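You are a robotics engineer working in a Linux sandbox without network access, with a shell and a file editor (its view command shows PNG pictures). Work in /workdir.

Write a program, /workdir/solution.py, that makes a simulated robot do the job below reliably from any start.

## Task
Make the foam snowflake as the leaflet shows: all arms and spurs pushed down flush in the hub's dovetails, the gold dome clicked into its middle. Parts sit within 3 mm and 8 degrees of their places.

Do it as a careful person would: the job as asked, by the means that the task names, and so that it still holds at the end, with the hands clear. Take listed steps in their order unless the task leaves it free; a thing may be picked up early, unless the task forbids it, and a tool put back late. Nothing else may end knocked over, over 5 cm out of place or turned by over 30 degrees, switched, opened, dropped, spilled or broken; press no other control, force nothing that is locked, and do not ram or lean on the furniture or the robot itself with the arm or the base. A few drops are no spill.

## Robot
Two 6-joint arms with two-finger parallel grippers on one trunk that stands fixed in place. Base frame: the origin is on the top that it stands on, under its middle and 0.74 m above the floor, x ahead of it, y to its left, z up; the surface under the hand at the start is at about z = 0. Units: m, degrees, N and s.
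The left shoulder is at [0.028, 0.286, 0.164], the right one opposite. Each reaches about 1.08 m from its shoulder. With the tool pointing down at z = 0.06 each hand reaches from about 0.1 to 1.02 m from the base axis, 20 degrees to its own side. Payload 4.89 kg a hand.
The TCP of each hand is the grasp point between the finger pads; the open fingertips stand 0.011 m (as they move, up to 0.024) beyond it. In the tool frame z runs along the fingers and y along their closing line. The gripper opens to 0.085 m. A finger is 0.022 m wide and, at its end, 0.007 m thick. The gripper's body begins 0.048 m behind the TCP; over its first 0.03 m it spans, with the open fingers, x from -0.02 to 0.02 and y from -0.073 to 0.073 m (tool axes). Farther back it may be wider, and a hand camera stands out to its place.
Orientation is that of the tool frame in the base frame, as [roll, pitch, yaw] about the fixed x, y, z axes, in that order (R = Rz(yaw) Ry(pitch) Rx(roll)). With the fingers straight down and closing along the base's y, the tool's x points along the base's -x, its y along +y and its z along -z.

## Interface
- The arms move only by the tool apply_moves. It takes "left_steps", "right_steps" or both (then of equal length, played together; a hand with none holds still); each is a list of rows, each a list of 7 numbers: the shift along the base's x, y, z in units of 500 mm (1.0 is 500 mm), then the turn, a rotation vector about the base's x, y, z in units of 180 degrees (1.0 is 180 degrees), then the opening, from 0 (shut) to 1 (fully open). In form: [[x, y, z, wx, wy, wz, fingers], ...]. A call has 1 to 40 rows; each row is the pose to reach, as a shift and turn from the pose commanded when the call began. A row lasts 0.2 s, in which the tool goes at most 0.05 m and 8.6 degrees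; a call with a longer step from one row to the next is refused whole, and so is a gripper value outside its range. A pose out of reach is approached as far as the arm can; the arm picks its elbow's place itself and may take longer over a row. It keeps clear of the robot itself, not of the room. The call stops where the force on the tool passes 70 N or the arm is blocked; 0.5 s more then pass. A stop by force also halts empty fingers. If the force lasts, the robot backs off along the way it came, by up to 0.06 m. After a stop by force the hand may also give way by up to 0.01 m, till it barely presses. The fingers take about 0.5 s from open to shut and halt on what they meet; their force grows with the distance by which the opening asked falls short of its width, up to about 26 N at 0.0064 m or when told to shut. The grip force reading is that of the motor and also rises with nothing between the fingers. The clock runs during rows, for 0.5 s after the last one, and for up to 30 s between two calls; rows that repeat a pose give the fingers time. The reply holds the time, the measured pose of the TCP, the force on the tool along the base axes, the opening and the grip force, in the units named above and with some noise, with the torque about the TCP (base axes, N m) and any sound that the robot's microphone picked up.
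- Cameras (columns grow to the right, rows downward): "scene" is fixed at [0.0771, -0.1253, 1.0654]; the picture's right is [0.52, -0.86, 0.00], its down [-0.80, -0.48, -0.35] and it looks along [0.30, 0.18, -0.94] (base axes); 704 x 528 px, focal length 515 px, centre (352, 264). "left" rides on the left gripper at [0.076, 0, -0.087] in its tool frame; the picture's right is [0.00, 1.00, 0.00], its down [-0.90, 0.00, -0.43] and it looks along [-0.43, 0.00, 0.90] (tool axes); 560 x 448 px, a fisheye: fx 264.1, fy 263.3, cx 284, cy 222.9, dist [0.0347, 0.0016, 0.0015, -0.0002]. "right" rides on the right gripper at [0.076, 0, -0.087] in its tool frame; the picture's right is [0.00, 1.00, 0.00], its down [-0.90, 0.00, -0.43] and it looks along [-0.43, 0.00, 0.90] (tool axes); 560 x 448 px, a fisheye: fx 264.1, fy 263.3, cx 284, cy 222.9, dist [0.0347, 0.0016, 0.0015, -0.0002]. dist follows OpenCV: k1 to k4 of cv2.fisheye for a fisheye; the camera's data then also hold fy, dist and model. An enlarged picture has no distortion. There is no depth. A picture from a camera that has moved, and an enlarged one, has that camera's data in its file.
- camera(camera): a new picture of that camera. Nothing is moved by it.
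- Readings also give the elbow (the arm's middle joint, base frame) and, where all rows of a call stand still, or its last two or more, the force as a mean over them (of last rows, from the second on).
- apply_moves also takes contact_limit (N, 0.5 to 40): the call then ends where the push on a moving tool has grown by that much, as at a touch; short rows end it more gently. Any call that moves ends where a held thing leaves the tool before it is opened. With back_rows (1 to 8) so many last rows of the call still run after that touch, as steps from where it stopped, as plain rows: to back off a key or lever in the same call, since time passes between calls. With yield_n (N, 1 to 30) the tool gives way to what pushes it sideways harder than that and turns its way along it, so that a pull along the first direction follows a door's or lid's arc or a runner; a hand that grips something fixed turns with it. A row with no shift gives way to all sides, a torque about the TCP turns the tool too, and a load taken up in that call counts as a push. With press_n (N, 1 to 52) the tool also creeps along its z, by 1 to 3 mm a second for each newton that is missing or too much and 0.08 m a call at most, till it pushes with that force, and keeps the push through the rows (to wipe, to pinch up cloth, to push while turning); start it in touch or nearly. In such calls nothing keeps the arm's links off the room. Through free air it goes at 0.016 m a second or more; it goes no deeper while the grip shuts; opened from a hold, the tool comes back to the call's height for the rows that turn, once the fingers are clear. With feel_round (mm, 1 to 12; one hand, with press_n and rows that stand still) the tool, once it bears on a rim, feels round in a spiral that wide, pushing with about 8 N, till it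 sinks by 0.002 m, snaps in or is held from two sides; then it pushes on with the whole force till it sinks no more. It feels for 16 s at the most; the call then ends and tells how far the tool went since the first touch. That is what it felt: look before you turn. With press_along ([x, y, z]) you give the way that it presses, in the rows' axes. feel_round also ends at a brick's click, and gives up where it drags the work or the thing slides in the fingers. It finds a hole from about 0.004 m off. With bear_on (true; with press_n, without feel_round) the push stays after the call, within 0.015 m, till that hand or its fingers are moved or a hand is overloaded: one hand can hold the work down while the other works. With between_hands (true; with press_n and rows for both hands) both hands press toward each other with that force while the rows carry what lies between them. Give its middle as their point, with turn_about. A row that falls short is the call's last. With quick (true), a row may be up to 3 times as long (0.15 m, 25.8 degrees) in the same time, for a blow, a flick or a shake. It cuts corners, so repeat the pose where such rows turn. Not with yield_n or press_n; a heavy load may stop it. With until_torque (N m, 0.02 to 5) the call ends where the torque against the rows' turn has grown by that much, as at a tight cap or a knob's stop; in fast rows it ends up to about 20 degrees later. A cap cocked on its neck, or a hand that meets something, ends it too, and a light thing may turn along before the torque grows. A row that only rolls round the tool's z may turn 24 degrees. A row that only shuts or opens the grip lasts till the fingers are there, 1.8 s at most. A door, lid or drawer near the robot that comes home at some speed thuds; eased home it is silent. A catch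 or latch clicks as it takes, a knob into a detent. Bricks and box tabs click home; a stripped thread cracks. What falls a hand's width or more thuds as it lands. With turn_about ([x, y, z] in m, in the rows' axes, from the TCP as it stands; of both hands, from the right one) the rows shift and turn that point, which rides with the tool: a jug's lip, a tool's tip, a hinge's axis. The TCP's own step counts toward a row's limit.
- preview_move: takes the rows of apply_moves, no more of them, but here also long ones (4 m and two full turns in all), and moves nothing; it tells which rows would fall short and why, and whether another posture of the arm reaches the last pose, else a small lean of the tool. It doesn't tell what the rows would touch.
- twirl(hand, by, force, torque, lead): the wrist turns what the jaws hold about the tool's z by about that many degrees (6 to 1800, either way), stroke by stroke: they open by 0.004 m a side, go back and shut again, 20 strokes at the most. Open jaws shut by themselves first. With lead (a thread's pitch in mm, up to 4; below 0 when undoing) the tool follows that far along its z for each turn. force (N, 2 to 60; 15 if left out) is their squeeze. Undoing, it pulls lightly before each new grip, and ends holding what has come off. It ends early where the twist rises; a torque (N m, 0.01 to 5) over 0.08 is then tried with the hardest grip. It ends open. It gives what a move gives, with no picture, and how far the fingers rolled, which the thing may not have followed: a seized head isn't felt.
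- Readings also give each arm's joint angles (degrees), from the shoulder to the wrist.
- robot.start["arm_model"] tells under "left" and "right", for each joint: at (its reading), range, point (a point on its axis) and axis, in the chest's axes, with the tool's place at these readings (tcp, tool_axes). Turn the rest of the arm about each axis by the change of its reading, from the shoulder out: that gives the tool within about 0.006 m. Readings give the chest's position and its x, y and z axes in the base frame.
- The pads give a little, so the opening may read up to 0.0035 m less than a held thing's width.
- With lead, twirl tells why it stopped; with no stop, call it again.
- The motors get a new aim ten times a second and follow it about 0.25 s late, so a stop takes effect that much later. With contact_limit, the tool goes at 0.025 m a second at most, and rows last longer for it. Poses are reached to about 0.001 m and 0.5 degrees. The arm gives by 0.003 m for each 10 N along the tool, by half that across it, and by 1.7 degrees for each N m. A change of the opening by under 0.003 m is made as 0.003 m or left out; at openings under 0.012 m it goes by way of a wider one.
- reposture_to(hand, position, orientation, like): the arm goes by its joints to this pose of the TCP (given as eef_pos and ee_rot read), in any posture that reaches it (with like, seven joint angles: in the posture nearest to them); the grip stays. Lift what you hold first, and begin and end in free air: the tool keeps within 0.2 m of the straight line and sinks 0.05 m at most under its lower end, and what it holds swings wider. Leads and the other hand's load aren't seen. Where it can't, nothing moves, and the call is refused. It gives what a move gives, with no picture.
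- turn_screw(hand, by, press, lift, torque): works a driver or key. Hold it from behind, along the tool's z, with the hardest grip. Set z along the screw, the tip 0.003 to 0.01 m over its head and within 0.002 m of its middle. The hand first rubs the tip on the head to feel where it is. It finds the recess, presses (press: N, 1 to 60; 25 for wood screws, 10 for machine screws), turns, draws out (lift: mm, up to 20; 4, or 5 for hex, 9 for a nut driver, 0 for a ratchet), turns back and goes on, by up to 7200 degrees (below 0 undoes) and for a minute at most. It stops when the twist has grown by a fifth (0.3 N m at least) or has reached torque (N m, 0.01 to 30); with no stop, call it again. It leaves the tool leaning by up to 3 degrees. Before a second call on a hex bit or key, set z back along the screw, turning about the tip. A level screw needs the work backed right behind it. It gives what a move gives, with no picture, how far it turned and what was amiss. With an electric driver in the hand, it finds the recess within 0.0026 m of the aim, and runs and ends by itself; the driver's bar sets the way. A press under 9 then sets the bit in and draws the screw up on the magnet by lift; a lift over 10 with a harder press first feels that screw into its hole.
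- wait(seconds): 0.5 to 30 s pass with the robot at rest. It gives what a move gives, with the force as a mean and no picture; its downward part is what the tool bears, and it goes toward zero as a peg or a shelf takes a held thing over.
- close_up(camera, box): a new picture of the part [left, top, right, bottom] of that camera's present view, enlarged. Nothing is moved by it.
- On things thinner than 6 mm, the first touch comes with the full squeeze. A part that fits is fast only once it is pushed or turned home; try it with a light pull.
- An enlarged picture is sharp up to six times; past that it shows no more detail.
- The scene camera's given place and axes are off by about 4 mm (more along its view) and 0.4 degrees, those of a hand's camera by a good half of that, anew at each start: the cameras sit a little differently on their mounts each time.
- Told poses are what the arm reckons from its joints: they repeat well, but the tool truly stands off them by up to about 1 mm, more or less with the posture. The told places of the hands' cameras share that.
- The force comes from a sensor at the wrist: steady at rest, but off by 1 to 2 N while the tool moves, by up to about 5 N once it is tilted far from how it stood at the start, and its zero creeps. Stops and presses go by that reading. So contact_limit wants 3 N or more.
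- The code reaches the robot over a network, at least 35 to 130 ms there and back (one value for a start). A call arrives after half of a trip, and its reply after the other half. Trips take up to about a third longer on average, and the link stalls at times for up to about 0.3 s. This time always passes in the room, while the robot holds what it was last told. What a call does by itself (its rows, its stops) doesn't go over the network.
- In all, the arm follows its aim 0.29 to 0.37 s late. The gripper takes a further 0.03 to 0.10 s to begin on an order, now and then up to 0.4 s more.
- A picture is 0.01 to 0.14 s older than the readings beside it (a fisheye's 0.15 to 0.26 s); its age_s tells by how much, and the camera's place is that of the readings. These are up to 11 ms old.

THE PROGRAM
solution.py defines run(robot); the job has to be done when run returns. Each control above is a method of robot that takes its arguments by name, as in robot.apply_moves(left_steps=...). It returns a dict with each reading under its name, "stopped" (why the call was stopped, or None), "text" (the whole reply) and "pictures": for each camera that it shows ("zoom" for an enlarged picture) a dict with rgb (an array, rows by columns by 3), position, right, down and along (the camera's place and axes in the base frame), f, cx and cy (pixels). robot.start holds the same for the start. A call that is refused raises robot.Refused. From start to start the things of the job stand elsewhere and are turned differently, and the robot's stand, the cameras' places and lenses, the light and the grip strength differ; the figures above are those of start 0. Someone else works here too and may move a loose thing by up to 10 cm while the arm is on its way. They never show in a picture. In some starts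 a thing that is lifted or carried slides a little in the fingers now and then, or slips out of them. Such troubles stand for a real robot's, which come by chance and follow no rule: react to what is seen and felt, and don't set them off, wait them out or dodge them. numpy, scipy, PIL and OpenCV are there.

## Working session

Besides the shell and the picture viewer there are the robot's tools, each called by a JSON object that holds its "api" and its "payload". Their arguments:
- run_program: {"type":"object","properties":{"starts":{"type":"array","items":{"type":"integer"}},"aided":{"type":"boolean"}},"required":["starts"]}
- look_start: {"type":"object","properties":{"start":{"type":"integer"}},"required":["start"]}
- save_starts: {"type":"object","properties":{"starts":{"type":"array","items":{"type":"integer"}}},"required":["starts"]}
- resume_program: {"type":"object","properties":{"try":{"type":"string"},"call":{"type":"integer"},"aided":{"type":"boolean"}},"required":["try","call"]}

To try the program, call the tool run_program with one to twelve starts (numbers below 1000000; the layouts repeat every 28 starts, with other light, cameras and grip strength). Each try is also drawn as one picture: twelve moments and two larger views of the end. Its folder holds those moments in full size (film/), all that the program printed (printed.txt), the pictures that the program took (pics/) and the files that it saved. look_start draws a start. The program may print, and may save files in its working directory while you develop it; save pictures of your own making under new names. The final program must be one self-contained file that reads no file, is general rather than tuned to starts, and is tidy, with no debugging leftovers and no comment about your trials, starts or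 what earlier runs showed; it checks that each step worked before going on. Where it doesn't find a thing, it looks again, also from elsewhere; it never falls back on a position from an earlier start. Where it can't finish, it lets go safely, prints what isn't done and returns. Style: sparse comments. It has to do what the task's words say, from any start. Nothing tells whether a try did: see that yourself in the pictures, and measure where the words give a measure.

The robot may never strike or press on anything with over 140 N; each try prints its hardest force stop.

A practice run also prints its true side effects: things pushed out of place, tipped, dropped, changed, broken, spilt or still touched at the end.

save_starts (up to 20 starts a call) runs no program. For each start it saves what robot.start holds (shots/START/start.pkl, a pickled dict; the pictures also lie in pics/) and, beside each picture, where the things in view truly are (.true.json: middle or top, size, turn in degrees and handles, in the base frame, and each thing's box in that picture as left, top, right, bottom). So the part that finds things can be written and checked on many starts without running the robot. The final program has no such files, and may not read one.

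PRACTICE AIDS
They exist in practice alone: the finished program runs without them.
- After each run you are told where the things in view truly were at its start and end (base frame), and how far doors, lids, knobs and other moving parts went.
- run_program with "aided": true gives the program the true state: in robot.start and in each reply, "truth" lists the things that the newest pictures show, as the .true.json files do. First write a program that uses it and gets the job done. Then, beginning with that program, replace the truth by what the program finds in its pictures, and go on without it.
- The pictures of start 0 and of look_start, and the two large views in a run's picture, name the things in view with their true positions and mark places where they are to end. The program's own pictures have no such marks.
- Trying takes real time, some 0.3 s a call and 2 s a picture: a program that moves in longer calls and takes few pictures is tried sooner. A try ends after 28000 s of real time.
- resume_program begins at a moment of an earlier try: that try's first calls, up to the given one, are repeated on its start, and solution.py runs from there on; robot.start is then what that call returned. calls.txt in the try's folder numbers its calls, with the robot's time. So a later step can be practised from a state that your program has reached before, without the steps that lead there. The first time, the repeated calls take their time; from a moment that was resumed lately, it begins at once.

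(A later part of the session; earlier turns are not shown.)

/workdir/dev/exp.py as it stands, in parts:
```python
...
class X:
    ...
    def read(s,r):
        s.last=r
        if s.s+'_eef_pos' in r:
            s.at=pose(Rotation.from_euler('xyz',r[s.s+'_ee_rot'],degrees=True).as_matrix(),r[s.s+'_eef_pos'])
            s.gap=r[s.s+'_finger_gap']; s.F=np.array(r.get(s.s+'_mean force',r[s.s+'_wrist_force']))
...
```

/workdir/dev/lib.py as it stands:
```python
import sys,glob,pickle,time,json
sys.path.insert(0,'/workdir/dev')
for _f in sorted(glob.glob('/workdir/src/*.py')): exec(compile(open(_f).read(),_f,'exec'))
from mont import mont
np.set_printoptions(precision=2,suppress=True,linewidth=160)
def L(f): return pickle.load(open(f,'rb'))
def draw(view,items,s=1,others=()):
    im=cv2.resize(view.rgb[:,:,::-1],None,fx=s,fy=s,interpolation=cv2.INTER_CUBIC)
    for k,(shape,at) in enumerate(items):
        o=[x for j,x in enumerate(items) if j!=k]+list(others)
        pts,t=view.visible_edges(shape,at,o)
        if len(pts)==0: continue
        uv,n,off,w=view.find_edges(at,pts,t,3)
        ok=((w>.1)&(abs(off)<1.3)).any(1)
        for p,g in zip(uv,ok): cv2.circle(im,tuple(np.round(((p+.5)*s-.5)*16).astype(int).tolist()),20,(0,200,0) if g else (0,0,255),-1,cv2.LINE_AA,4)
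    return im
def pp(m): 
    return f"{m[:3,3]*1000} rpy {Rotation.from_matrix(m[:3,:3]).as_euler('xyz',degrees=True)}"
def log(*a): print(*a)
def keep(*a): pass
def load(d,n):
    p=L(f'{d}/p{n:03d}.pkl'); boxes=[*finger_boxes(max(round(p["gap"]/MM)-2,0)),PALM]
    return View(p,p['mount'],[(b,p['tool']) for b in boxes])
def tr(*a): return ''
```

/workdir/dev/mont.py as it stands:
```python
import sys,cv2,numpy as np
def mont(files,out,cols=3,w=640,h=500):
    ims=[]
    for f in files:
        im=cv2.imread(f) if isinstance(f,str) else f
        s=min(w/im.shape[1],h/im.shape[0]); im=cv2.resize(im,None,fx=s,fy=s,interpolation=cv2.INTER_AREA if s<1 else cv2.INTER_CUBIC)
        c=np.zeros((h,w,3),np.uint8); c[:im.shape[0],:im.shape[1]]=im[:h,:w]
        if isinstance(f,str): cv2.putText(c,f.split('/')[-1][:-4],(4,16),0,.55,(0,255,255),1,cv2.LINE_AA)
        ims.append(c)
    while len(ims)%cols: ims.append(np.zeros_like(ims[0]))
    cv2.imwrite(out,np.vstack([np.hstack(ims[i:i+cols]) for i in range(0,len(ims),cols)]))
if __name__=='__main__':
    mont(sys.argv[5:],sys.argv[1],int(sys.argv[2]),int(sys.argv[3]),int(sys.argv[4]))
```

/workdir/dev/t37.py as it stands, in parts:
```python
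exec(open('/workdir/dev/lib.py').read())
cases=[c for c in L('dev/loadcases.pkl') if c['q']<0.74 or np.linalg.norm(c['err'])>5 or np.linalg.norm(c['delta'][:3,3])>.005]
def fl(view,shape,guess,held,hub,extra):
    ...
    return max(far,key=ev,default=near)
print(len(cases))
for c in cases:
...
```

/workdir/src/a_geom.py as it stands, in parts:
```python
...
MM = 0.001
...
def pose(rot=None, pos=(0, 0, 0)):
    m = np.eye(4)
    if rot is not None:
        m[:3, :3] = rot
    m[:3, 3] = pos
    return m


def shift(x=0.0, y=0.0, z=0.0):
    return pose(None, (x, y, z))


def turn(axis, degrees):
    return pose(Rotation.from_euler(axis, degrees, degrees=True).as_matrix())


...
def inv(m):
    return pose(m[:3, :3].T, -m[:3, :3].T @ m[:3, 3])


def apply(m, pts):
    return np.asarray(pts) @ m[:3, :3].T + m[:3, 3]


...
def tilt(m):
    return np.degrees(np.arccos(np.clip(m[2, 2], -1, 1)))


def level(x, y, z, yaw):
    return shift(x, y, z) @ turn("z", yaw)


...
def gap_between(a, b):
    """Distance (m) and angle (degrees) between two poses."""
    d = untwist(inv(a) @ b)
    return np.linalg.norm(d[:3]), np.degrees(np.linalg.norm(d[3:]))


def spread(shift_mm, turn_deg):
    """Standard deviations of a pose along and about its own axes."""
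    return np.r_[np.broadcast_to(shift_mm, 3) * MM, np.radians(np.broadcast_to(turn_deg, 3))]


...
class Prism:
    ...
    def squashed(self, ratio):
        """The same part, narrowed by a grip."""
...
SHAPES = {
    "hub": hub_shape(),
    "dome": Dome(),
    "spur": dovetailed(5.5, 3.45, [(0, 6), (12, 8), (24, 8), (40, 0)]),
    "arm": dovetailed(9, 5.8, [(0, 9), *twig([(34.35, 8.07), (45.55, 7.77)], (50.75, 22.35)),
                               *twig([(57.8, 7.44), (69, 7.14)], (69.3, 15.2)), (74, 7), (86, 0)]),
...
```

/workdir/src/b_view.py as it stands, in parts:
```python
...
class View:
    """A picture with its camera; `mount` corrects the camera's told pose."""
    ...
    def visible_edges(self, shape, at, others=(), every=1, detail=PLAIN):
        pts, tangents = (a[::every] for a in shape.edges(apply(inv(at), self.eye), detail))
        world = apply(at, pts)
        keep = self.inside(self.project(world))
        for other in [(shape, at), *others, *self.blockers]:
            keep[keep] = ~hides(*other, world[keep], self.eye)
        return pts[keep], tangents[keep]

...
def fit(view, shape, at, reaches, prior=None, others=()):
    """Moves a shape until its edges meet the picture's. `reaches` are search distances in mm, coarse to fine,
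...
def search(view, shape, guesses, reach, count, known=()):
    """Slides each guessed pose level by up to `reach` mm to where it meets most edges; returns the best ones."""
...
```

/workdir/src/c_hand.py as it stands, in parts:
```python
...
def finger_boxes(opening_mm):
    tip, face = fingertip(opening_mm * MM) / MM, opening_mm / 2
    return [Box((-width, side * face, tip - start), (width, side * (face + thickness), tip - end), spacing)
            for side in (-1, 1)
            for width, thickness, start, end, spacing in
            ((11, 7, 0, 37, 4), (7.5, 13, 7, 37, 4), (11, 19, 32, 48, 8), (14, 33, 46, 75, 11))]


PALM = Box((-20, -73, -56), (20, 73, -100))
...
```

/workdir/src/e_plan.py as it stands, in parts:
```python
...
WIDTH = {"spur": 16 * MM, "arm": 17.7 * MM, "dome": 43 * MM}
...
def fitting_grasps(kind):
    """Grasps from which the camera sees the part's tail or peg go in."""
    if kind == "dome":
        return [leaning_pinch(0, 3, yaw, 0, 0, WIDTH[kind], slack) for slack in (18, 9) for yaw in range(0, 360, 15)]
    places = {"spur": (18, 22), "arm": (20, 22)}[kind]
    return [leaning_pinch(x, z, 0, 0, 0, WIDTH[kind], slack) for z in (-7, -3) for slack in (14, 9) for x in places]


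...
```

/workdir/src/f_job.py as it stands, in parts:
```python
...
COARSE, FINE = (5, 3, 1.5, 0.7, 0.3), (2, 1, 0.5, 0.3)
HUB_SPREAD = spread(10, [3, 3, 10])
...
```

View /workdir/pics/t513.png

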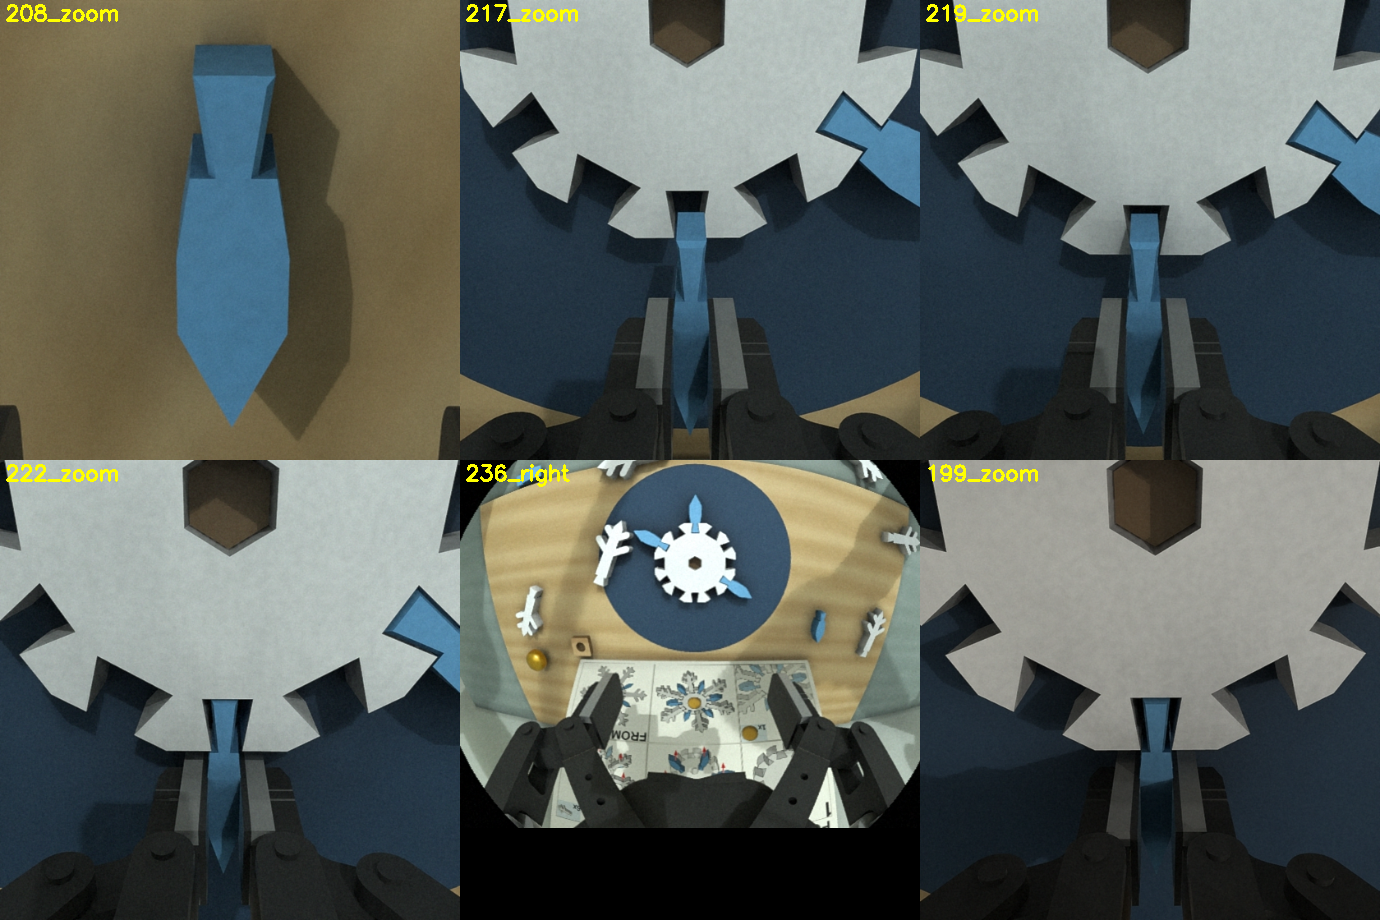

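```bash
cd /workdir; cat > dev/t38.py <<'E'
exec(open('/workdir/dev/lib.py').read())
d='runs/043_start513/pics/'
def view(n,gap):
    p=json.load(open(d+n+'.json')); p['rgb']=cv2.imread(d+n+'.png')[:,:,::-1]
    cam=View(p).at
    rel=pose(Rotation.from_matrix(np.column_stack([[0,1,0],[-.899,0,-.438],[-.438,0,.899]])).as_matrix(),[.076,0,-.087])
    tool=cam@inv(rel)
    return View(p,np.eye(4),[(b,tool) for b in [*finger_boxes(round(gap)-2),PALM]]),tool
src=open('dev/t37.py').read(); exec(src[src.index('def fl'):src.index('print(len')])
ims=[]
for gap in (8.8,9.2,9.6):
  for g in fitting_grasps('spur')[:2]:
    hub=level(.377,-.02,.022,-90); held=inv(g.tool); shape=SHAPES['spur'].squashed((gap+.2)/16)
    for n in ('217_zoom','219_zoom','222_zoom'):
        v,tool=view(n,gap); guess=tool@held
        hub,hq=fit(v,SHAPES['hub'],hub,COARSE,(hub,HUB_SPREAD))
        r=[fl(v,shape,guess,held,hub,e) for e in(0,1)]
        print(gap,n,'hub %.2f'%hq,*['| %s %.2f'%(pp(inv(guess)@a),q) for a,q in r])
        if n[:3]=='222' and gap==9.2: ims+=[draw(v,[(shape,a)],others=[(SHAPES['hub'],hub)])[250:,180:380] for a,q in r]
        held=inv(tool)@r[1][0]
cv2.imwrite('pics/t38.png',cv2.resize(np.hstack(ims),None,fx=1.7,fy=1.7))
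E
python dev/t38.py
```

```text
8.8 217_zoom hub 0.23 | [-2.33  1.29  3.37] rpy [ 0.07 -0.19 -0.12] 0.71 | [-2.33  1.29  3.37] rpy [ 0.07 -0.19 -0.12] 0.71
8.8 219_zoom hub 0.28 | [-0.09  0.03  0.17] rpy [0.2  0.15 0.03] 0.79 | [-0.09  0.03  0.17] rpy [0.2  0.15 0.03] 0.79
8.8 222_zoom hub 0.24 | [-1.24  0.14  0.43] rpy [-0.02 -1.78 -0.26] 0.72 | [-1.24  0.14  0.43] rpy [-0.02 -1.78 -0.26] 0.72
8.8 217_zoom hub 0.23 | [ 7.11  1.22 14.98] rpy [ 0.96 27.55  0.31] 0.57 | [2.18 1.3  1.3 ] rpy [-0.95 -4.39 -0.49] 0.71
8.8 219_zoom hub 0.28 | [ 0.    0.07 -0.08] rpy [0.35 0.06 0.05] 0.73 | [ 0.    0.07 -0.08] rpy [0.35 0.06 0.05] 0.73
8.8 222_zoom hub 0.24 | [-0.15  0.09  0.34] rpy [ 0.54  0.36 -0.  ] 0.77 | [-0.15  0.09  0.34] rpy [ 0.54  0.36 -0.  ] 0.77
9.2 217_zoom hub 0.23 | [-2.01  1.32  2.69] rpy [ 0.31 -0.28 -0.07] 0.68 | [-2.01  1.32  2.69] rpy [ 0.31 -0.28 -0.07] 0.68
9.2 219_zoom hub 0.28 | [-0.08  0.02  0.14] rpy [0.17 0.14 0.02] 0.72 | [-0.08  0.02  0.14] rpy [0.17 0.14 0.02] 0.72
9.2 222_zoom hub 0.24 | [ 0.9   0.03 -1.16] rpy [ 0.   -0.88  0.02] 0.60 | [ 0.9   0.03 -1.16] rpy [ 0.   -0.88  0.02] 0.60
9.2 217_zoom hub 0.23 | [1.93 1.34 2.8 ] rpy [ 0.45 -0.24 -0.05] 0.69 | [1.93 1.34 2.8 ] rpy [ 0.45 -0.24 -0.05] 0.69
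9.2 219_zoom hub 0.28 | [-0.03  0.01  0.04] rpy [0.07 0.09 0.01] 0.72 | [-0.03  0.01  0.04] rpy [0.07 0.09 0.01] 0.72
9.2 222_zoom hub 0.24 | [ 0.89  0.03 -1.15] rpy [ 0.   -0.86  0.  ] 0.62 | [ 0.89  0.03 -1.15] rpy [ 0.   -0.86  0.  ] 0.62
9.6 217_zoom hub 0.23 | [-1.75  1.29  2.08] rpy [ 0.08 -0.36 -0.07] 0.70 | [-1.75  1.29  2.08] rpy [ 0.08 -0.36 -0.07] 0.70
9.6 219_zoom hub 0.28 | [-0.09  0.02  0.19] rpy [0.03 0.16 0.02] 0.70 | [-0.09  0.02  0.19] rpy [0.03 0.16 0.02] 0.70
9.6 222_zoom hub 0.24 | [ 2.17  0.36 13.45] rpy [ 1.67 25.75  0.81] 0.60 | [ 2.17  0.36 13.45] rpy [ 1.67 25.75  0.81] 0.60
9.6 217_zoom hub 0.23 | [2.21 1.35 2.17] rpy [ 0.42 -0.29 -0.05] 0.70 | [2.21 1.35 2.17] rpy [ 0.42 -0.29 -0.05] 0.70
9.6 219_zoom hub 0.28 | [-0.01 -0.    0.05] rpy [-0.01  0.06  0.01] 0.70 | [-0.01 -0.    0.05] rpy [-0.01  0.06  0.01] 0.70
9.6 222_zoom hub 0.24 | [  7.62   0.11 -12.29] rpy [  0.04 -16.95  -0.21] 0.74 | [  7.62   0.11 -12.29] rpy [  0.04 -16.95  -0.21] 0.74
```

View /workdir/pics/t38.png

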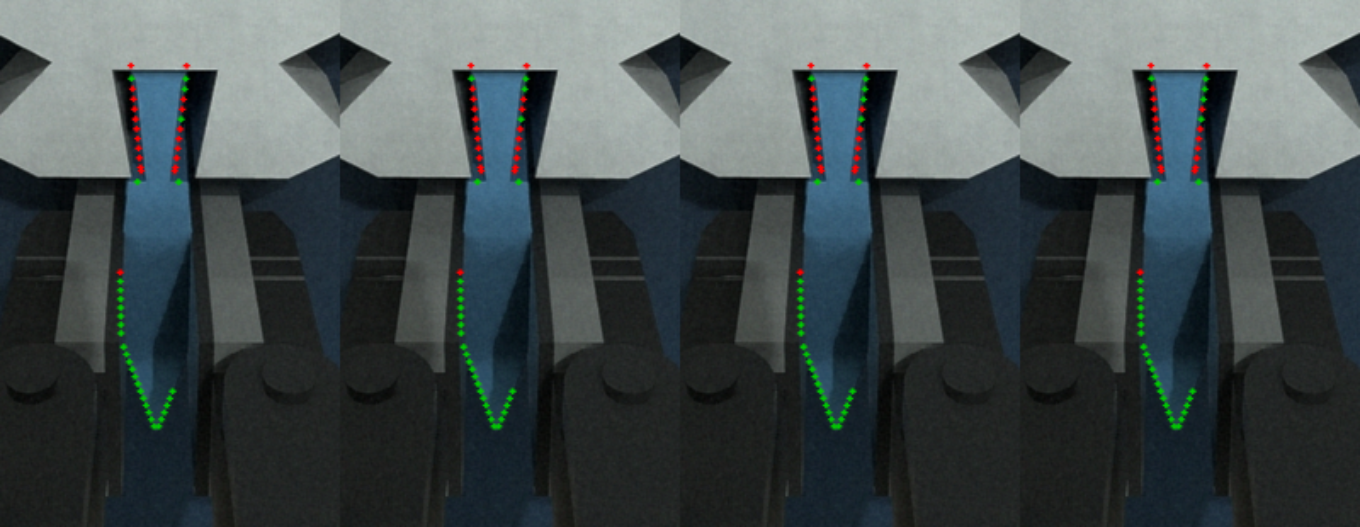

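```bash
cd /workdir; cat > dev/t39.py <<'E'
exec(open('/workdir/dev/lib.py').read())
cases=[c for c in L('dev/loadcases.pkl') if c['q']<0.74 or np.linalg.norm(c['err'])>4 or np.linalg.norm(c['delta'][:3,3])>.004 or gap_between(np.eye(4),c['delta'])[1]>4]
def fl(view,shape,guess,held,hub):
    others=[(SHAPES['hub'],hub)]; slack=spread([4,1,4],[.7,4,.7])
    ev=lambda r:(r[1]-.25)*len(view.visible_edges(shape,r[0],others)[0])
    near=fit(view,shape,guess,(3,*FINE),(guess,slack),others)
    if near[1]>.7: return near,near
    pivot=inv(held)@shift(z=10*MM)
    swung=[guess@pivot@turn('y',a)@inv(pivot) for a in range(-30,31,6)]
    found=search(view,shape,swung,14,5,others)
    far=[fit(view,shape,s,COARSE,(s,slack*2),others) for _,s in found]
    if near[1]<.45:
        slid=[guess@shift(x*MM,0,z*MM) for x in(-4,0,4) for z in (0,-6,-12)]
        far+=[fit(view,shape,s,(3,*FINE),(s,slack*2),others) for s in slid]
    far=[r for r in far if abs((inv(guess)@r[0])[1,3])<2.5*MM and r[1]>near[1]+.12 and ev(r)>1.2*ev(near)]
    return near,max(far,key=ev,default=near)
print(len(cases))
for c in cases[int(sys.argv[1])::2]:
    v=load(c['d'],c['n']); p=L(f"{c['d']}/p{c['n']:03d}.pkl")
    for dg in (0,.4):
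        shape=SHAPES[c['kind']].squashed(min((p['gap']+(.2+dg)*MM)/WIDTH[c['kind']],1))
        r=fl(v,shape,c['guess'],inv(p['tool'])@c['guess'],c['hub'])
        e=[(apply(a,shape.middle)-c['true'])*1000 for a,_ in r]
        if r[0] is not r[1]: print(c['d'],c['n'],c['kind'],dg,'z %.0f'%(c['true'][2]*1000),'near %.1fmm %.2f'%(np.linalg.norm(e[0]),r[0][1]),'far %.1fmm %.2f'%(np.linalg.norm(e[1]),r[1][1]),'tilt true %.0f near %.0f far %.0f'%(c['tilt'],tilt(r[0][0]),tilt(r[1][0])),flush=True)
E
OMP_NUM_THREADS=1 timeout 560 python dev/t39.py 0 > /tmp/a0 & OMP_NUM_THREADS=1 timeout 560 python dev/t39.py 1 > /tmp/a1; wait; cat /tmp/a0 /tmp/a1 | sort -k4,4 -s
```

```text
331
331
runs/023_start83 264 arm 0 z 51 near 4.7mm 0.47 far 1.7mm 0.92 tilt true 0 near 4 far 0
runs/037_start356 177 arm 0 z 54 near 6.0mm 0.41 far 2.3mm 0.79 tilt true 1 near 1 far 2
runs/041_start400 93 arm 0 z 54 near 5.6mm 0.39 far 1.0mm 0.93 tilt true 0 near 1 far 0
runs/042_start441 78 spur 0 z 44 near 12.5mm 0.24 far 0.7mm 0.76 tilt true 9 near 1 far 7
runs/042_start441 190 spur 0 z 53 near 2.1mm 0.55 far 1.0mm 0.85 tilt true 11 near 0 far 12
runs/042_start441 237 arm 0 z 56 near 5.7mm 0.41 far 1.0mm 0.83 tilt true 0 near 1 far 0
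runs/042_start447 34 spur 0 z 56 near 1.0mm 0.40 far 2.3mm 0.83 tilt true 1 near 0 far 1
runs/037_start346 338 arm 0 z 49 near 8.7mm 0.43 far 2.2mm 0.79 tilt true 1 near 1 far 1
runs/022_start59 245 arm 0.4 z 53 near 2.7mm 0.44 far 7.6mm 0.83 tilt true 0 near 5 far 3
runs/023_start83 264 arm 0.4 z 51 near 7.3mm 0.44 far 2.7mm 0.90 tilt true 0 near 2 far 1
runs/026_start133 85 arm 0.4 z 23 near 3.7mm 0.64 far 4.8mm 0.85 tilt true 1 near 1 far 14
runs/037_start356 177 arm 0.4 z 54 near 6.0mm 0.44 far 0.7mm 0.86 tilt true 1 near 0 far 0
runs/037_start359 166 spur 0.4 z 22 near 4.7mm 0.32 far 9.9mm 0.66 tilt true 0 near 1 far 9
runs/041_start400 93 arm 0.4 z 54 near 5.0mm 0.52 far 1.5mm 0.83 tilt true 0 near 1 far 4
runs/042_start432 86 spur 0.4 z 22 near 1.1mm 0.47 far 9.0mm 0.62 tilt true 0 near 1 far 27
runs/042_start441 78 spur 0.4 z 44 near 10.1mm 0.28 far 1.6mm 0.77 tilt true 9 near 1 far 9
runs/042_start441 237 arm 0.4 z 56 near 6.4mm 0.46 far 1.9mm 0.78 tilt true 0 near 2 far 3
runs/042_start447 34 spur 0.4 z 56 near 2.6mm 0.39 far 3.7mm 0.69 tilt true 1 near 1 far 3
runs/042_start447 169 spur 0.4 z 44 near 0.3mm 0.65 far 6.2mm 0.88 tilt true 4 near 0 far 10
runs/022_start56 118 arm 0.4 z 55 near 3.3mm 0.67 far 2.2mm 0.84 tilt true 1 near 2 far 3
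runs/037_start356 149 spur 0.4 z 22 near 1.0mm 0.45 far 17.5mm 0.72 tilt true 0 near 0 far 22
runs/041_start407 78 arm 0.4 z 56 near 5.2mm 0.47 far 2.8mm 0.85 tilt true 0 near 1 far 0
runs/041_start411 91 arm 0.4 z 23 near 4.4mm 0.57 far 14.3mm 0.84 tilt true 1 near 1 far 33
```

```bash
cd /workdir; md5sum solution.py dev/final_043.py
```

```text
204b5d1a4f7a1cc147eeb11e106c67a5  solution.py
204b5d1a4f7a1cc147eeb11e106c67a5  dev/final_043.py
```

{"api": "run_program", "payload": {"starts": [516,517,518,519,520,521,522,523], "aided": false}}

```text
start 516: the program ran to its end; ended at 638 s after 419 calls; force stops 0; side effects: none; picture: runs/044_start516/film.png
truly, at the start (base frame, m): snowflake arm middle [0.191, 0.347, 0.022], turned 5.0 degrees; snowflake spur middle [0.291, 0.363, 0.022], turned 171.0 degrees; snowflake arm middle [0.419, -0.187, 0.022], turned 52.0 degrees; snowflake spur middle [0.146, -0.217, 0.016], turned 36.0 degrees; snowflake arm middle [0.13, -0.004, 0.01], turned -92.0 degrees; snowflake spur middle [0.392, 0.166, 0.022], turned -125.0 degrees; snowflake arm middle [0.311, -0.321, 0.022], turned -95.0 degrees; snowflake spur middle [0.327, -0.13, 0.022], turned -73.0 degrees; snowflake arm middle [0.123, 0.167, 0.01], turned 136.0 degrees; snowflake spur middle [0.387, 0.089, 0.022], turned 60.0 degrees; snowflake arm middle [0.413, -0.298, 0.022], turned -12.0 degrees; snowflake spur middle [0.448, -0.092, 0.022], turned 11.0 degrees; centre dome middle [0.533, -0.287, 0.028], turned -19.0 degrees; snowflake leaflet middle [0.586, -0.02, 0.145], turned -90.0 degrees; snowflake kit board middle [0.429, -0.02, 0.012], turned -90.0 degrees; snowflake hub middle [0.327, -0.02, 0.022], turned -90.0 degrees
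truly, at the end (base frame, m): snowflake arm middle [0.247, 0.026, 0.022], turned 150.0 degrees; snowflake spur middle [0.293, -0.08, 0.022], turned -119.0 degrees; snowflake arm middle [0.327, 0.073, 0.022], turned 90.0 degrees; snowflake spur middle [0.292, 0.04, 0.022], turned 121.0 degrees; snowflake arm middle [0.328, -0.113, 0.022], turned -90.0 degrees; snowflake spur middle [0.259, -0.02, 0.022], turned -180.0 degrees; snowflake arm middle [0.408, -0.066, 0.022], turned -30.0 degrees; snowflake spur middle [0.362, -0.08, 0.022], turned -60.0 degrees; snowflake arm middle [0.248, -0.066, 0.022], turned -150.0 degrees; snowflake spur middle [0.362, 0.04, 0.022], turned 60.0 degrees; snowflake arm middle [0.408, 0.026, 0.022], turned 30.0 degrees; snowflake spur middle [0.397, -0.02, 0.022], turned 0.0 degrees; centre dome middle [0.327, -0.02, 0.038], turned 11.0 degrees
The snowflake is complete.

start 517: the program ran to its end; ended at 534 s after 363 calls; force stops 0; side effects: none; picture: runs/044_start517/film.png
truly, at the start (base frame, m): snowflake arm middle [0.281, 0.226, 0.022], turned -93.0 degrees; snowflake spur middle [0.215, 0.054, 0.021], turned 15.0 degrees; snowflake arm middle [0.312, -0.345, 0.022], turned -17.0 degrees; snowflake spur middle [0.486, -0.049, 0.022], turned 3.0 degrees; snowflake arm middle [0.423, 0.408, 0.022], turned 162.0 degrees; snowflake spur middle [0.428, 0.337, 0.022], turned -9.0 degrees; snowflake arm middle [0.243, -0.041, 0.022], turned 76.0 degrees; snowflake spur middle [0.349, -0.101, 0.022], turned -19.0 degrees; snowflake arm middle [0.173, 0.281, 0.01], turned 119.0 degrees; snowflake spur middle [0.445, 0.139, 0.022], turned 16.0 degrees; snowflake arm middle [0.397, -0.215, 0.022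], turned -15.0 degrees; snowflake spur middle [0.314, -0.174, 0.022], turned 80.0 degrees; centre dome middle [0.428, -0.372, 0.028], turned 94.0 degrees; snowflake leaflet middle [0.636, 0.03, 0.145], turned -90.0 degrees; snowflake kit board middle [0.479, 0.03, 0.012], turned -90.0 degrees; snowflake hub middle [0.377, 0.03, 0.022], turned -90.0 degrees
truly, at the end (base frame, m): snowflake arm middle [0.297, -0.017, 0.022], turned -150.0 degrees; snowflake spur middle [0.343, -0.03, 0.022], turned -120.0 degrees; snowflake arm middle [0.377, 0.122, 0.022], turned 90.0 degrees; snowflake spur middle [0.411, 0.09, 0.022], turned 60.0 degrees; snowflake arm middle [0.457, -0.017, 0.022], turned -30.0 degrees; snowflake spur middle [0.308, 0.03, 0.022], turned -180.0 degrees; snowflake arm middle [0.297, 0.076, 0.022], turned 150.0 degrees; snowflake spur middle [0.446, 0.03, 0.022], turned 0.0 degrees; snowflake arm middle [0.377, -0.063, 0.022], turned -90.0 degrees; snowflake spur middle [0.412, -0.03, 0.022], turned -60.0 degrees; snowflake arm middle [0.457, 0.076, 0.022], turned 30.0 degrees; snowflake spur middle [0.343, 0.09, 0.022], turned 120.0 degrees; centre dome middle [0.377, 0.03, 0.038], turned 154.0 degrees
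The snowflake is complete.

start 518: the program ran to its end; ended at 619 s after 411 calls; force stops 0; side effects: none; picture: runs/044_start518/film.png
truly, at the start (base frame, m): snowflake arm middle [0.257, 0.381, 0.022], turned 38.0 degrees; snowflake spur middle [0.19, -0.008, 0.008], turned 172.0 degrees; snowflake arm middle [0.296, -0.32, 0.022], turned 133.0 degrees; snowflake spur middle [0.336, -0.222, 0.022], turned 20.0 degrees; snowflake arm middle [0.204, 0.188, 0.019], turned -38.0 degrees; snowflake spur middle [0.48, -0.126, 0.022], turned -76.0 degrees; snowflake arm middle [0.239, -0.076, 0.022], turned -86.0 degrees; snowflake spur middle [0.397, -0.146, 0.022], turned 159.0 degrees; snowflake arm middle [0.492, 0.326, 0.022], turned 82.0 degrees; snowflake spur middle [0.431, 0.11, 0.022], turned 174.0 degrees; snowflake arm middle [0.427, -0.362, 0.022], turned -77.0 degrees; snowflake spur middle [0.242, -0.18, 0.022], turned -179.0 degrees; centre dome middle [0.55, -0.309, 0.028], turned 3.0 degrees; snowflake leaflet middle [0.636, -0.02, 0.145], turned -90.0 degrees; snowflake kit board middle [0.479, -0.02, 0.012], turned -90.0 degrees; snowflake hub middle [0.377, -0.02, 0.022], turned -90.0 degrees
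truly, at the end (base frame, m): snowflake arm middle [0.457, 0.026, 0.022], turned 30.0 degrees; snowflake spur middle [0.446, -0.02, 0.022], turned 0.0 degrees; snowflake arm middle [0.378, 0.072, 0.022], turned 90.0 degrees; snowflake spur middle [0.412, 0.04, 0.022], turned 60.0 degrees; snowflake arm middle [0.377, -0.113, 0.022], turned -90.0 degrees; snowflake spur middle [0.412, -0.08, 0.022], turned -60.0 degrees; snowflake arm middle [0.298, 0.027, 0.022], turned 150.0 degrees; snowflake spur middle [0.308, -0.02, 0.022], turned 180.0 degrees; snowflake arm middle [0.297, -0.066, 0.022], turned -150.0 degrees; snowflake spur middle [0.343, -0.08, 0.022], turned -120.0 degrees; snowflake arm middle [0.457, -0.066, 0.022], turned -30.0 degrees; snowflake spur middle [0.342, 0.04, 0.022], turned 120.0 degrees; centre dome middle [0.377, -0.02, 0.038], turned 32.0 degrees
The snowflake is complete.

start 519: the program ran to its end; ended at 627 s after 450 calls; force stops 0; side effects: none; picture: runs/044_start519/film.png
truly, at the start (base frame, m): snowflake arm middle [0.217, 0.419, 0.022], turned -65.0 degrees; snowflake spur middle [0.178, 0.293, 0.01], turned -7.0 degrees; snowflake arm middle [0.358, -0.369, 0.022], turned -10.0 degrees; snowflake spur middle [0.477, -0.087, 0.022], turned 36.0 degrees; snowflake arm middle [0.5, 0.358, 0.022], turned -18.0 degrees; snowflake spur middle [0.267, 0.006, 0.022], turned -107.0 degrees; snowflake arm middle [0.191, -0.1, 0.018], turned -173.0 degrees; snowflake spur middle [0.433, -0.176, 0.022], turned -63.0 degrees; snowflake arm middle [0.489, 0.148, 0.022], turned 90.0 degrees; snowflake spur middle [0.302, 0.129, 0.022], turned -120.0 degrees; snowflake arm middle [0.33, -0.213, 0.022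], turned 145.0 degrees; snowflake spur middle [0.185, -0.257, 0.01], turned 113.0 degrees; centre dome middle [0.549, -0.23, 0.028], turned -9.0 degrees; snowflake leaflet middle [0.636, 0.03, 0.145], turned -90.0 degrees; snowflake kit board middle [0.479, 0.03, 0.012], turned -90.0 degrees; snowflake hub middle [0.377, 0.03, 0.022], turned -90.0 degrees
truly, at the end (base frame, m): snowflake arm middle [0.457, -0.017, 0.022], turned -30.0 degrees; snowflake spur middle [0.447, 0.03, 0.022], turned 0.0 degrees; snowflake arm middle [0.458, 0.076, 0.022], turned 30.0 degrees; snowflake spur middle [0.412, 0.09, 0.022], turned 60.0 degrees; snowflake arm middle [0.377, -0.062, 0.022], turned -90.0 degrees; snowflake spur middle [0.343, -0.029, 0.022], turned -120.0 degrees; snowflake arm middle [0.298, 0.076, 0.022], turned 150.0 degrees; snowflake spur middle [0.412, -0.03, 0.022], turned -59.0 degrees; snowflake arm middle [0.296, -0.017, 0.022], turned -149.0 degrees; snowflake spur middle [0.308, 0.03, 0.022], turned 180.0 degrees; snowflake arm middle [0.377, 0.123, 0.022], turned 90.0 degrees; snowflake spur middle [0.343, 0.09, 0.022], turned 120.0 degrees; centre dome middle [0.377, 0.03, 0.038], turned 22.0 degrees
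Looking again: the spur is not between the fingers.
The snowflake is complete.

start 520: the program ran to its end; ended at 664 s after 464 calls; force stops 0; side effects: none; picture: runs/044_start520/film.png
truly, at the start (base frame, m): snowflake arm middle [0.285, 0.415, 0.022], turned 90.0 degrees; snowflake spur middle [0.277, -0.05, 0.022], turned 118.0 degrees; snowflake arm middle [0.288, -0.329, 0.022], turned 163.0 degrees; snowflake spur middle [0.196, 0.075, 0.008], turned -112.0 degrees; snowflake arm middle [0.275, 0.209, 0.022], turned 28.0 degrees; snowflake spur middle [0.498, 0.264, 0.022], turned 168.0 degrees; snowflake arm middle [0.197, -0.149, 0.017], turned 54.0 degrees; snowflake spur middle [0.306, -0.124, 0.022], turned 171.0 degrees; snowflake arm middle [0.502, 0.415, 0.022], turned 68.0 degrees; snowflake spur middle [0.173, 0.3, 0.01], turned -117.0 degrees; snowflake arm middle [0.451, -0.225, 0.022], turned -15.0 degrees; snowflake spur middle [0.4, -0.073, 0.022], turned 156.0 degrees; centre dome middle [0.533, -0.309, 0.028], turned -26.0 degrees; snowflake leaflet middle [0.636, 0.03, 0.145], turned -90.0 degrees; snowflake hub middle [0.377, 0.03, 0.022], turned -90.0 degrees; snowflake kit board middle [0.479, 0.03, 0.012], turned -90.0 degrees
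truly, at the end (base frame, m): snowflake arm middle [0.378, 0.122, 0.022], turned 90.0 degrees; snowflake spur middle [0.343, 0.09, 0.022], turned 120.0 degrees; snowflake arm middle [0.378, -0.062, 0.022], turned -90.0 degrees; snowflake spur middle [0.343, -0.029, 0.022], turned -120.0 degrees; snowflake arm middle [0.298, -0.016, 0.022], turned -150.0 degrees; snowflake spur middle [0.446, 0.03, 0.022], turned 0.0 degrees; snowflake arm middle [0.298, 0.076, 0.022], turned 150.0 degrees; snowflake spur middle [0.308, 0.03, 0.022], turned -180.0 degrees; snowflake arm middle [0.457, 0.076, 0.022], turned 30.0 degrees; snowflake spur middle [0.412, -0.03, 0.022], turned -60.0 degrees; snowflake arm middle [0.458, -0.016, 0.022], turned -30.0 degrees; snowflake spur middle [0.411, 0.09, 0.022], turned 60.0 degrees; centre dome middle [0.377, 0.03, 0.038], turned 4.0 degrees
Looking again: the spur is not between the fingers.
The snowflake is complete.

start 521: the program ran to its end; ended at 627 s after 405 calls; force stops 0; side effects: none; picture: runs/044_start521/film.png
truly, at the start (base frame, m): snowflake arm middle [0.192, 0.288, 0.018], turned 153.0 degrees; snowflake spur middle [0.275, -0.023, 0.022], turned -15.0 degrees; snowflake arm middle [0.501, -0.386, 0.022], turned -108.0 degrees; snowflake spur middle [0.482, -0.3, 0.022], turned -159.0 degrees; snowflake arm middle [0.329, 0.302, 0.022], turned -71.0 degrees; snowflake spur middle [0.267, -0.091, 0.022], turned 110.0 degrees; snowflake arm middle [0.235, -0.293, 0.022], turned 154.0 degrees; snowflake spur middle [0.393, -0.275, 0.022], turned 113.0 degrees; snowflake arm middle [0.303, 0.159, 0.022], turned 0.0 degrees; snowflake spur middle [0.2, 0.092, 0.008], turned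 -92.0 degrees; snowflake arm middle [0.463, -0.146, 0.022], turned -152.0 degrees; snowflake spur middle [0.342, 0.084, 0.022], turned 29.0 degrees; centre dome middle [0.56, -0.284, 0.028], turned -170.0 degrees; snowflake leaflet middle [0.636, -0.02, 0.145], turned -90.0 degrees; snowflake kit board middle [0.479, -0.02, 0.012], turned -90.0 degrees; snowflake hub middle [0.377, -0.02, 0.022], turned -90.0 degrees
truly, at the end (base frame, m): snowflake arm middle [0.377, 0.072, 0.022], turned 90.0 degrees; snowflake spur middle [0.446, -0.02, 0.022], turned 0.0 degrees; snowflake arm middle [0.297, 0.026, 0.022], turned 150.0 degrees; snowflake spur middle [0.342, -0.08, 0.022], turned -120.0 degrees; snowflake arm middle [0.377, -0.112, 0.022], turned -90.0 degrees; snowflake spur middle [0.342, 0.04, 0.022], turned 120.0 degrees; snowflake arm middle [0.458, 0.027, 0.022], turned 30.0 degrees; snowflake spur middle [0.308, -0.02, 0.022], turned -179.0 degrees; snowflake arm middle [0.297, -0.066, 0.022], turned -150.0 degrees; snowflake spur middle [0.412, -0.08, 0.022], turned -60.0 degrees; snowflake arm middle [0.457, -0.066, 0.022], turned -30.0 degrees; snowflake spur middle [0.412, 0.039, 0.022], turned 60.0 degrees; centre dome middle [0.377, -0.02, 0.038], turned -140.0 degrees
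The snowflake is complete.

start 522: the program ran to its end; ended at 661 s after 430 calls; force stops 0; side effects: none; picture: runs/044_start522/film.png
truly, at the start (base frame, m): snowflake arm middle [0.253, 0.345, 0.022], turned -173.0 degrees; snowflake spur middle [0.169, 0.116, 0.01], turned 165.0 degrees; snowflake arm middle [0.249, -0.074, 0.022], turned 39.0 degrees; snowflake spur middle [0.431, -0.123, 0.022], turned 41.0 degrees; snowflake arm middle [0.496, 0.364, 0.022], turned -16.0 degrees; snowflake spur middle [0.241, 0.144, 0.022], turned -61.0 degrees; snowflake arm middle [0.26, -0.306, 0.022], turned 93.0 degrees; snowflake spur middle [0.198, 0.031, 0.008], turned 114.0 degrees; snowflake arm middle [0.183, 0.245, 0.017], turned -149.0 degrees; snowflake spur middle [0.382, 0.122, 0.022], turned 144.0 degrees; snowflake arm middle [0.38, -0.274, 0.022], turned 20.0 degrees; snowflake spur middle [0.34, -0.401, 0.022], turned -64.0 degrees; centre dome middle [0.528, -0.292, 0.028], turned 4.0 degrees; snowflake leaflet middle [0.636, -0.02, 0.145], turned -90.0 degrees; snowflake kit board middle [0.479, -0.02, 0.012], turned -90.0 degrees; snowflake hub middle [0.377, -0.02, 0.022], turned -90.0 degrees
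truly, at the end (base frame, m): snowflake arm middle [0.458, -0.066, 0.022], turned -30.0 degrees; snowflake spur middle [0.308, -0.021, 0.022], turned 180.0 degrees; snowflake arm middle [0.297, 0.025, 0.022], turned 150.0 degrees; snowflake spur middle [0.412, 0.04, 0.022], turned 60.0 degrees; snowflake arm middle [0.298, -0.067, 0.022], turned -150.0 degrees; snowflake spur middle [0.412, -0.08, 0.022], turned -61.0 degrees; snowflake arm middle [0.378, -0.112, 0.022], turned -89.0 degrees; snowflake spur middle [0.343, -0.081, 0.022], turned -119.0 degrees; snowflake arm middle [0.377, 0.072, 0.022], turned 90.0 degrees; snowflake spur middle [0.343, 0.039, 0.022], turned 120.0 degrees; snowflake arm middle [0.458, 0.027, 0.022], turned 30.0 degrees; snowflake spur middle [0.446, -0.02, 0.022], turned -1.0 degrees; centre dome middle [0.377, -0.02, 0.038], turned 34.0 degrees
The snowflake is complete.

start 523: the program ran to its end; ended at 534 s after 376 calls; force stops 0; side effects: none; picture: runs/044_start523/film.png
truly, at the start (base frame, m): snowflake arm middle [0.277, 0.083, 0.022], turned 178.0 degrees; snowflake spur middle [0.221, 0.0, 0.022], turned -74.0 degrees; snowflake arm middle [0.302, -0.211, 0.022], turned 151.0 degrees; snowflake spur middle [0.428, -0.152, 0.022], turned -23.0 degrees; snowflake arm middle [0.367, 0.281, 0.022], turned 85.0 degrees; snowflake arm middle [0.196, -0.301, 0.016], turned 85.0 degrees; snowflake spur middle [0.188, -0.149, 0.01], turned -180.0 degrees; snowflake arm middle [0.461, 0.096, 0.022], turned 22.0 degrees; snowflake spur middle [0.305, 0.372, 0.022], turned 11.0 degrees; snowflake arm middle [0.412, -0.377, 0.022], turned -19.0 degrees; snowflake spur middle [0.413, -0.293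, 0.022], turned -19.0 degrees; centre dome middle [0.538, -0.283, 0.028], turned -28.0 degrees; snowflake leaflet middle [0.636, -0.02, 0.145], turned -90.0 degrees; snowflake kit board middle [0.479, -0.02, 0.012], turned -90.0 degrees; snowflake hub middle [0.377, -0.02, 0.022], turned -90.0 degrees
truly, at the end (base frame, m): snowflake arm middle [0.377, -0.113, 0.022], turned -91.0 degrees; snowflake spur middle [0.342, -0.08, 0.022], turned -120.0 degrees; snowflake arm middle [0.297, 0.026, 0.022], turned 150.0 degrees; snowflake spur middle [0.447, -0.02, 0.022], turned 0.0 degrees; snowflake arm middle [0.458, 0.026, 0.022], turned 30.0 degrees; snowflake spur middle [0.343, 0.039, 0.022], turned 120.0 degrees; snowflake arm middle [0.459, -0.067, 0.022], turned -30.0 degrees; snowflake spur middle [0.307, -0.02, 0.022], turned 180.0 degrees; snowflake arm middle [0.297, -0.067, 0.022], turned -150.0 degrees; snowflake spur middle [0.412, -0.08, 0.022], turned -60.0 degrees; snowflake arm middle [0.377, 0.073, 0.022], turned 90.0 degrees; snowflake spur middle [0.412, 0.04, 0.022], turned 60.0 degrees; centre dome middle [0.377, -0.02, 0.038], turned 2.0 degrees
The snowflake is complete.
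```

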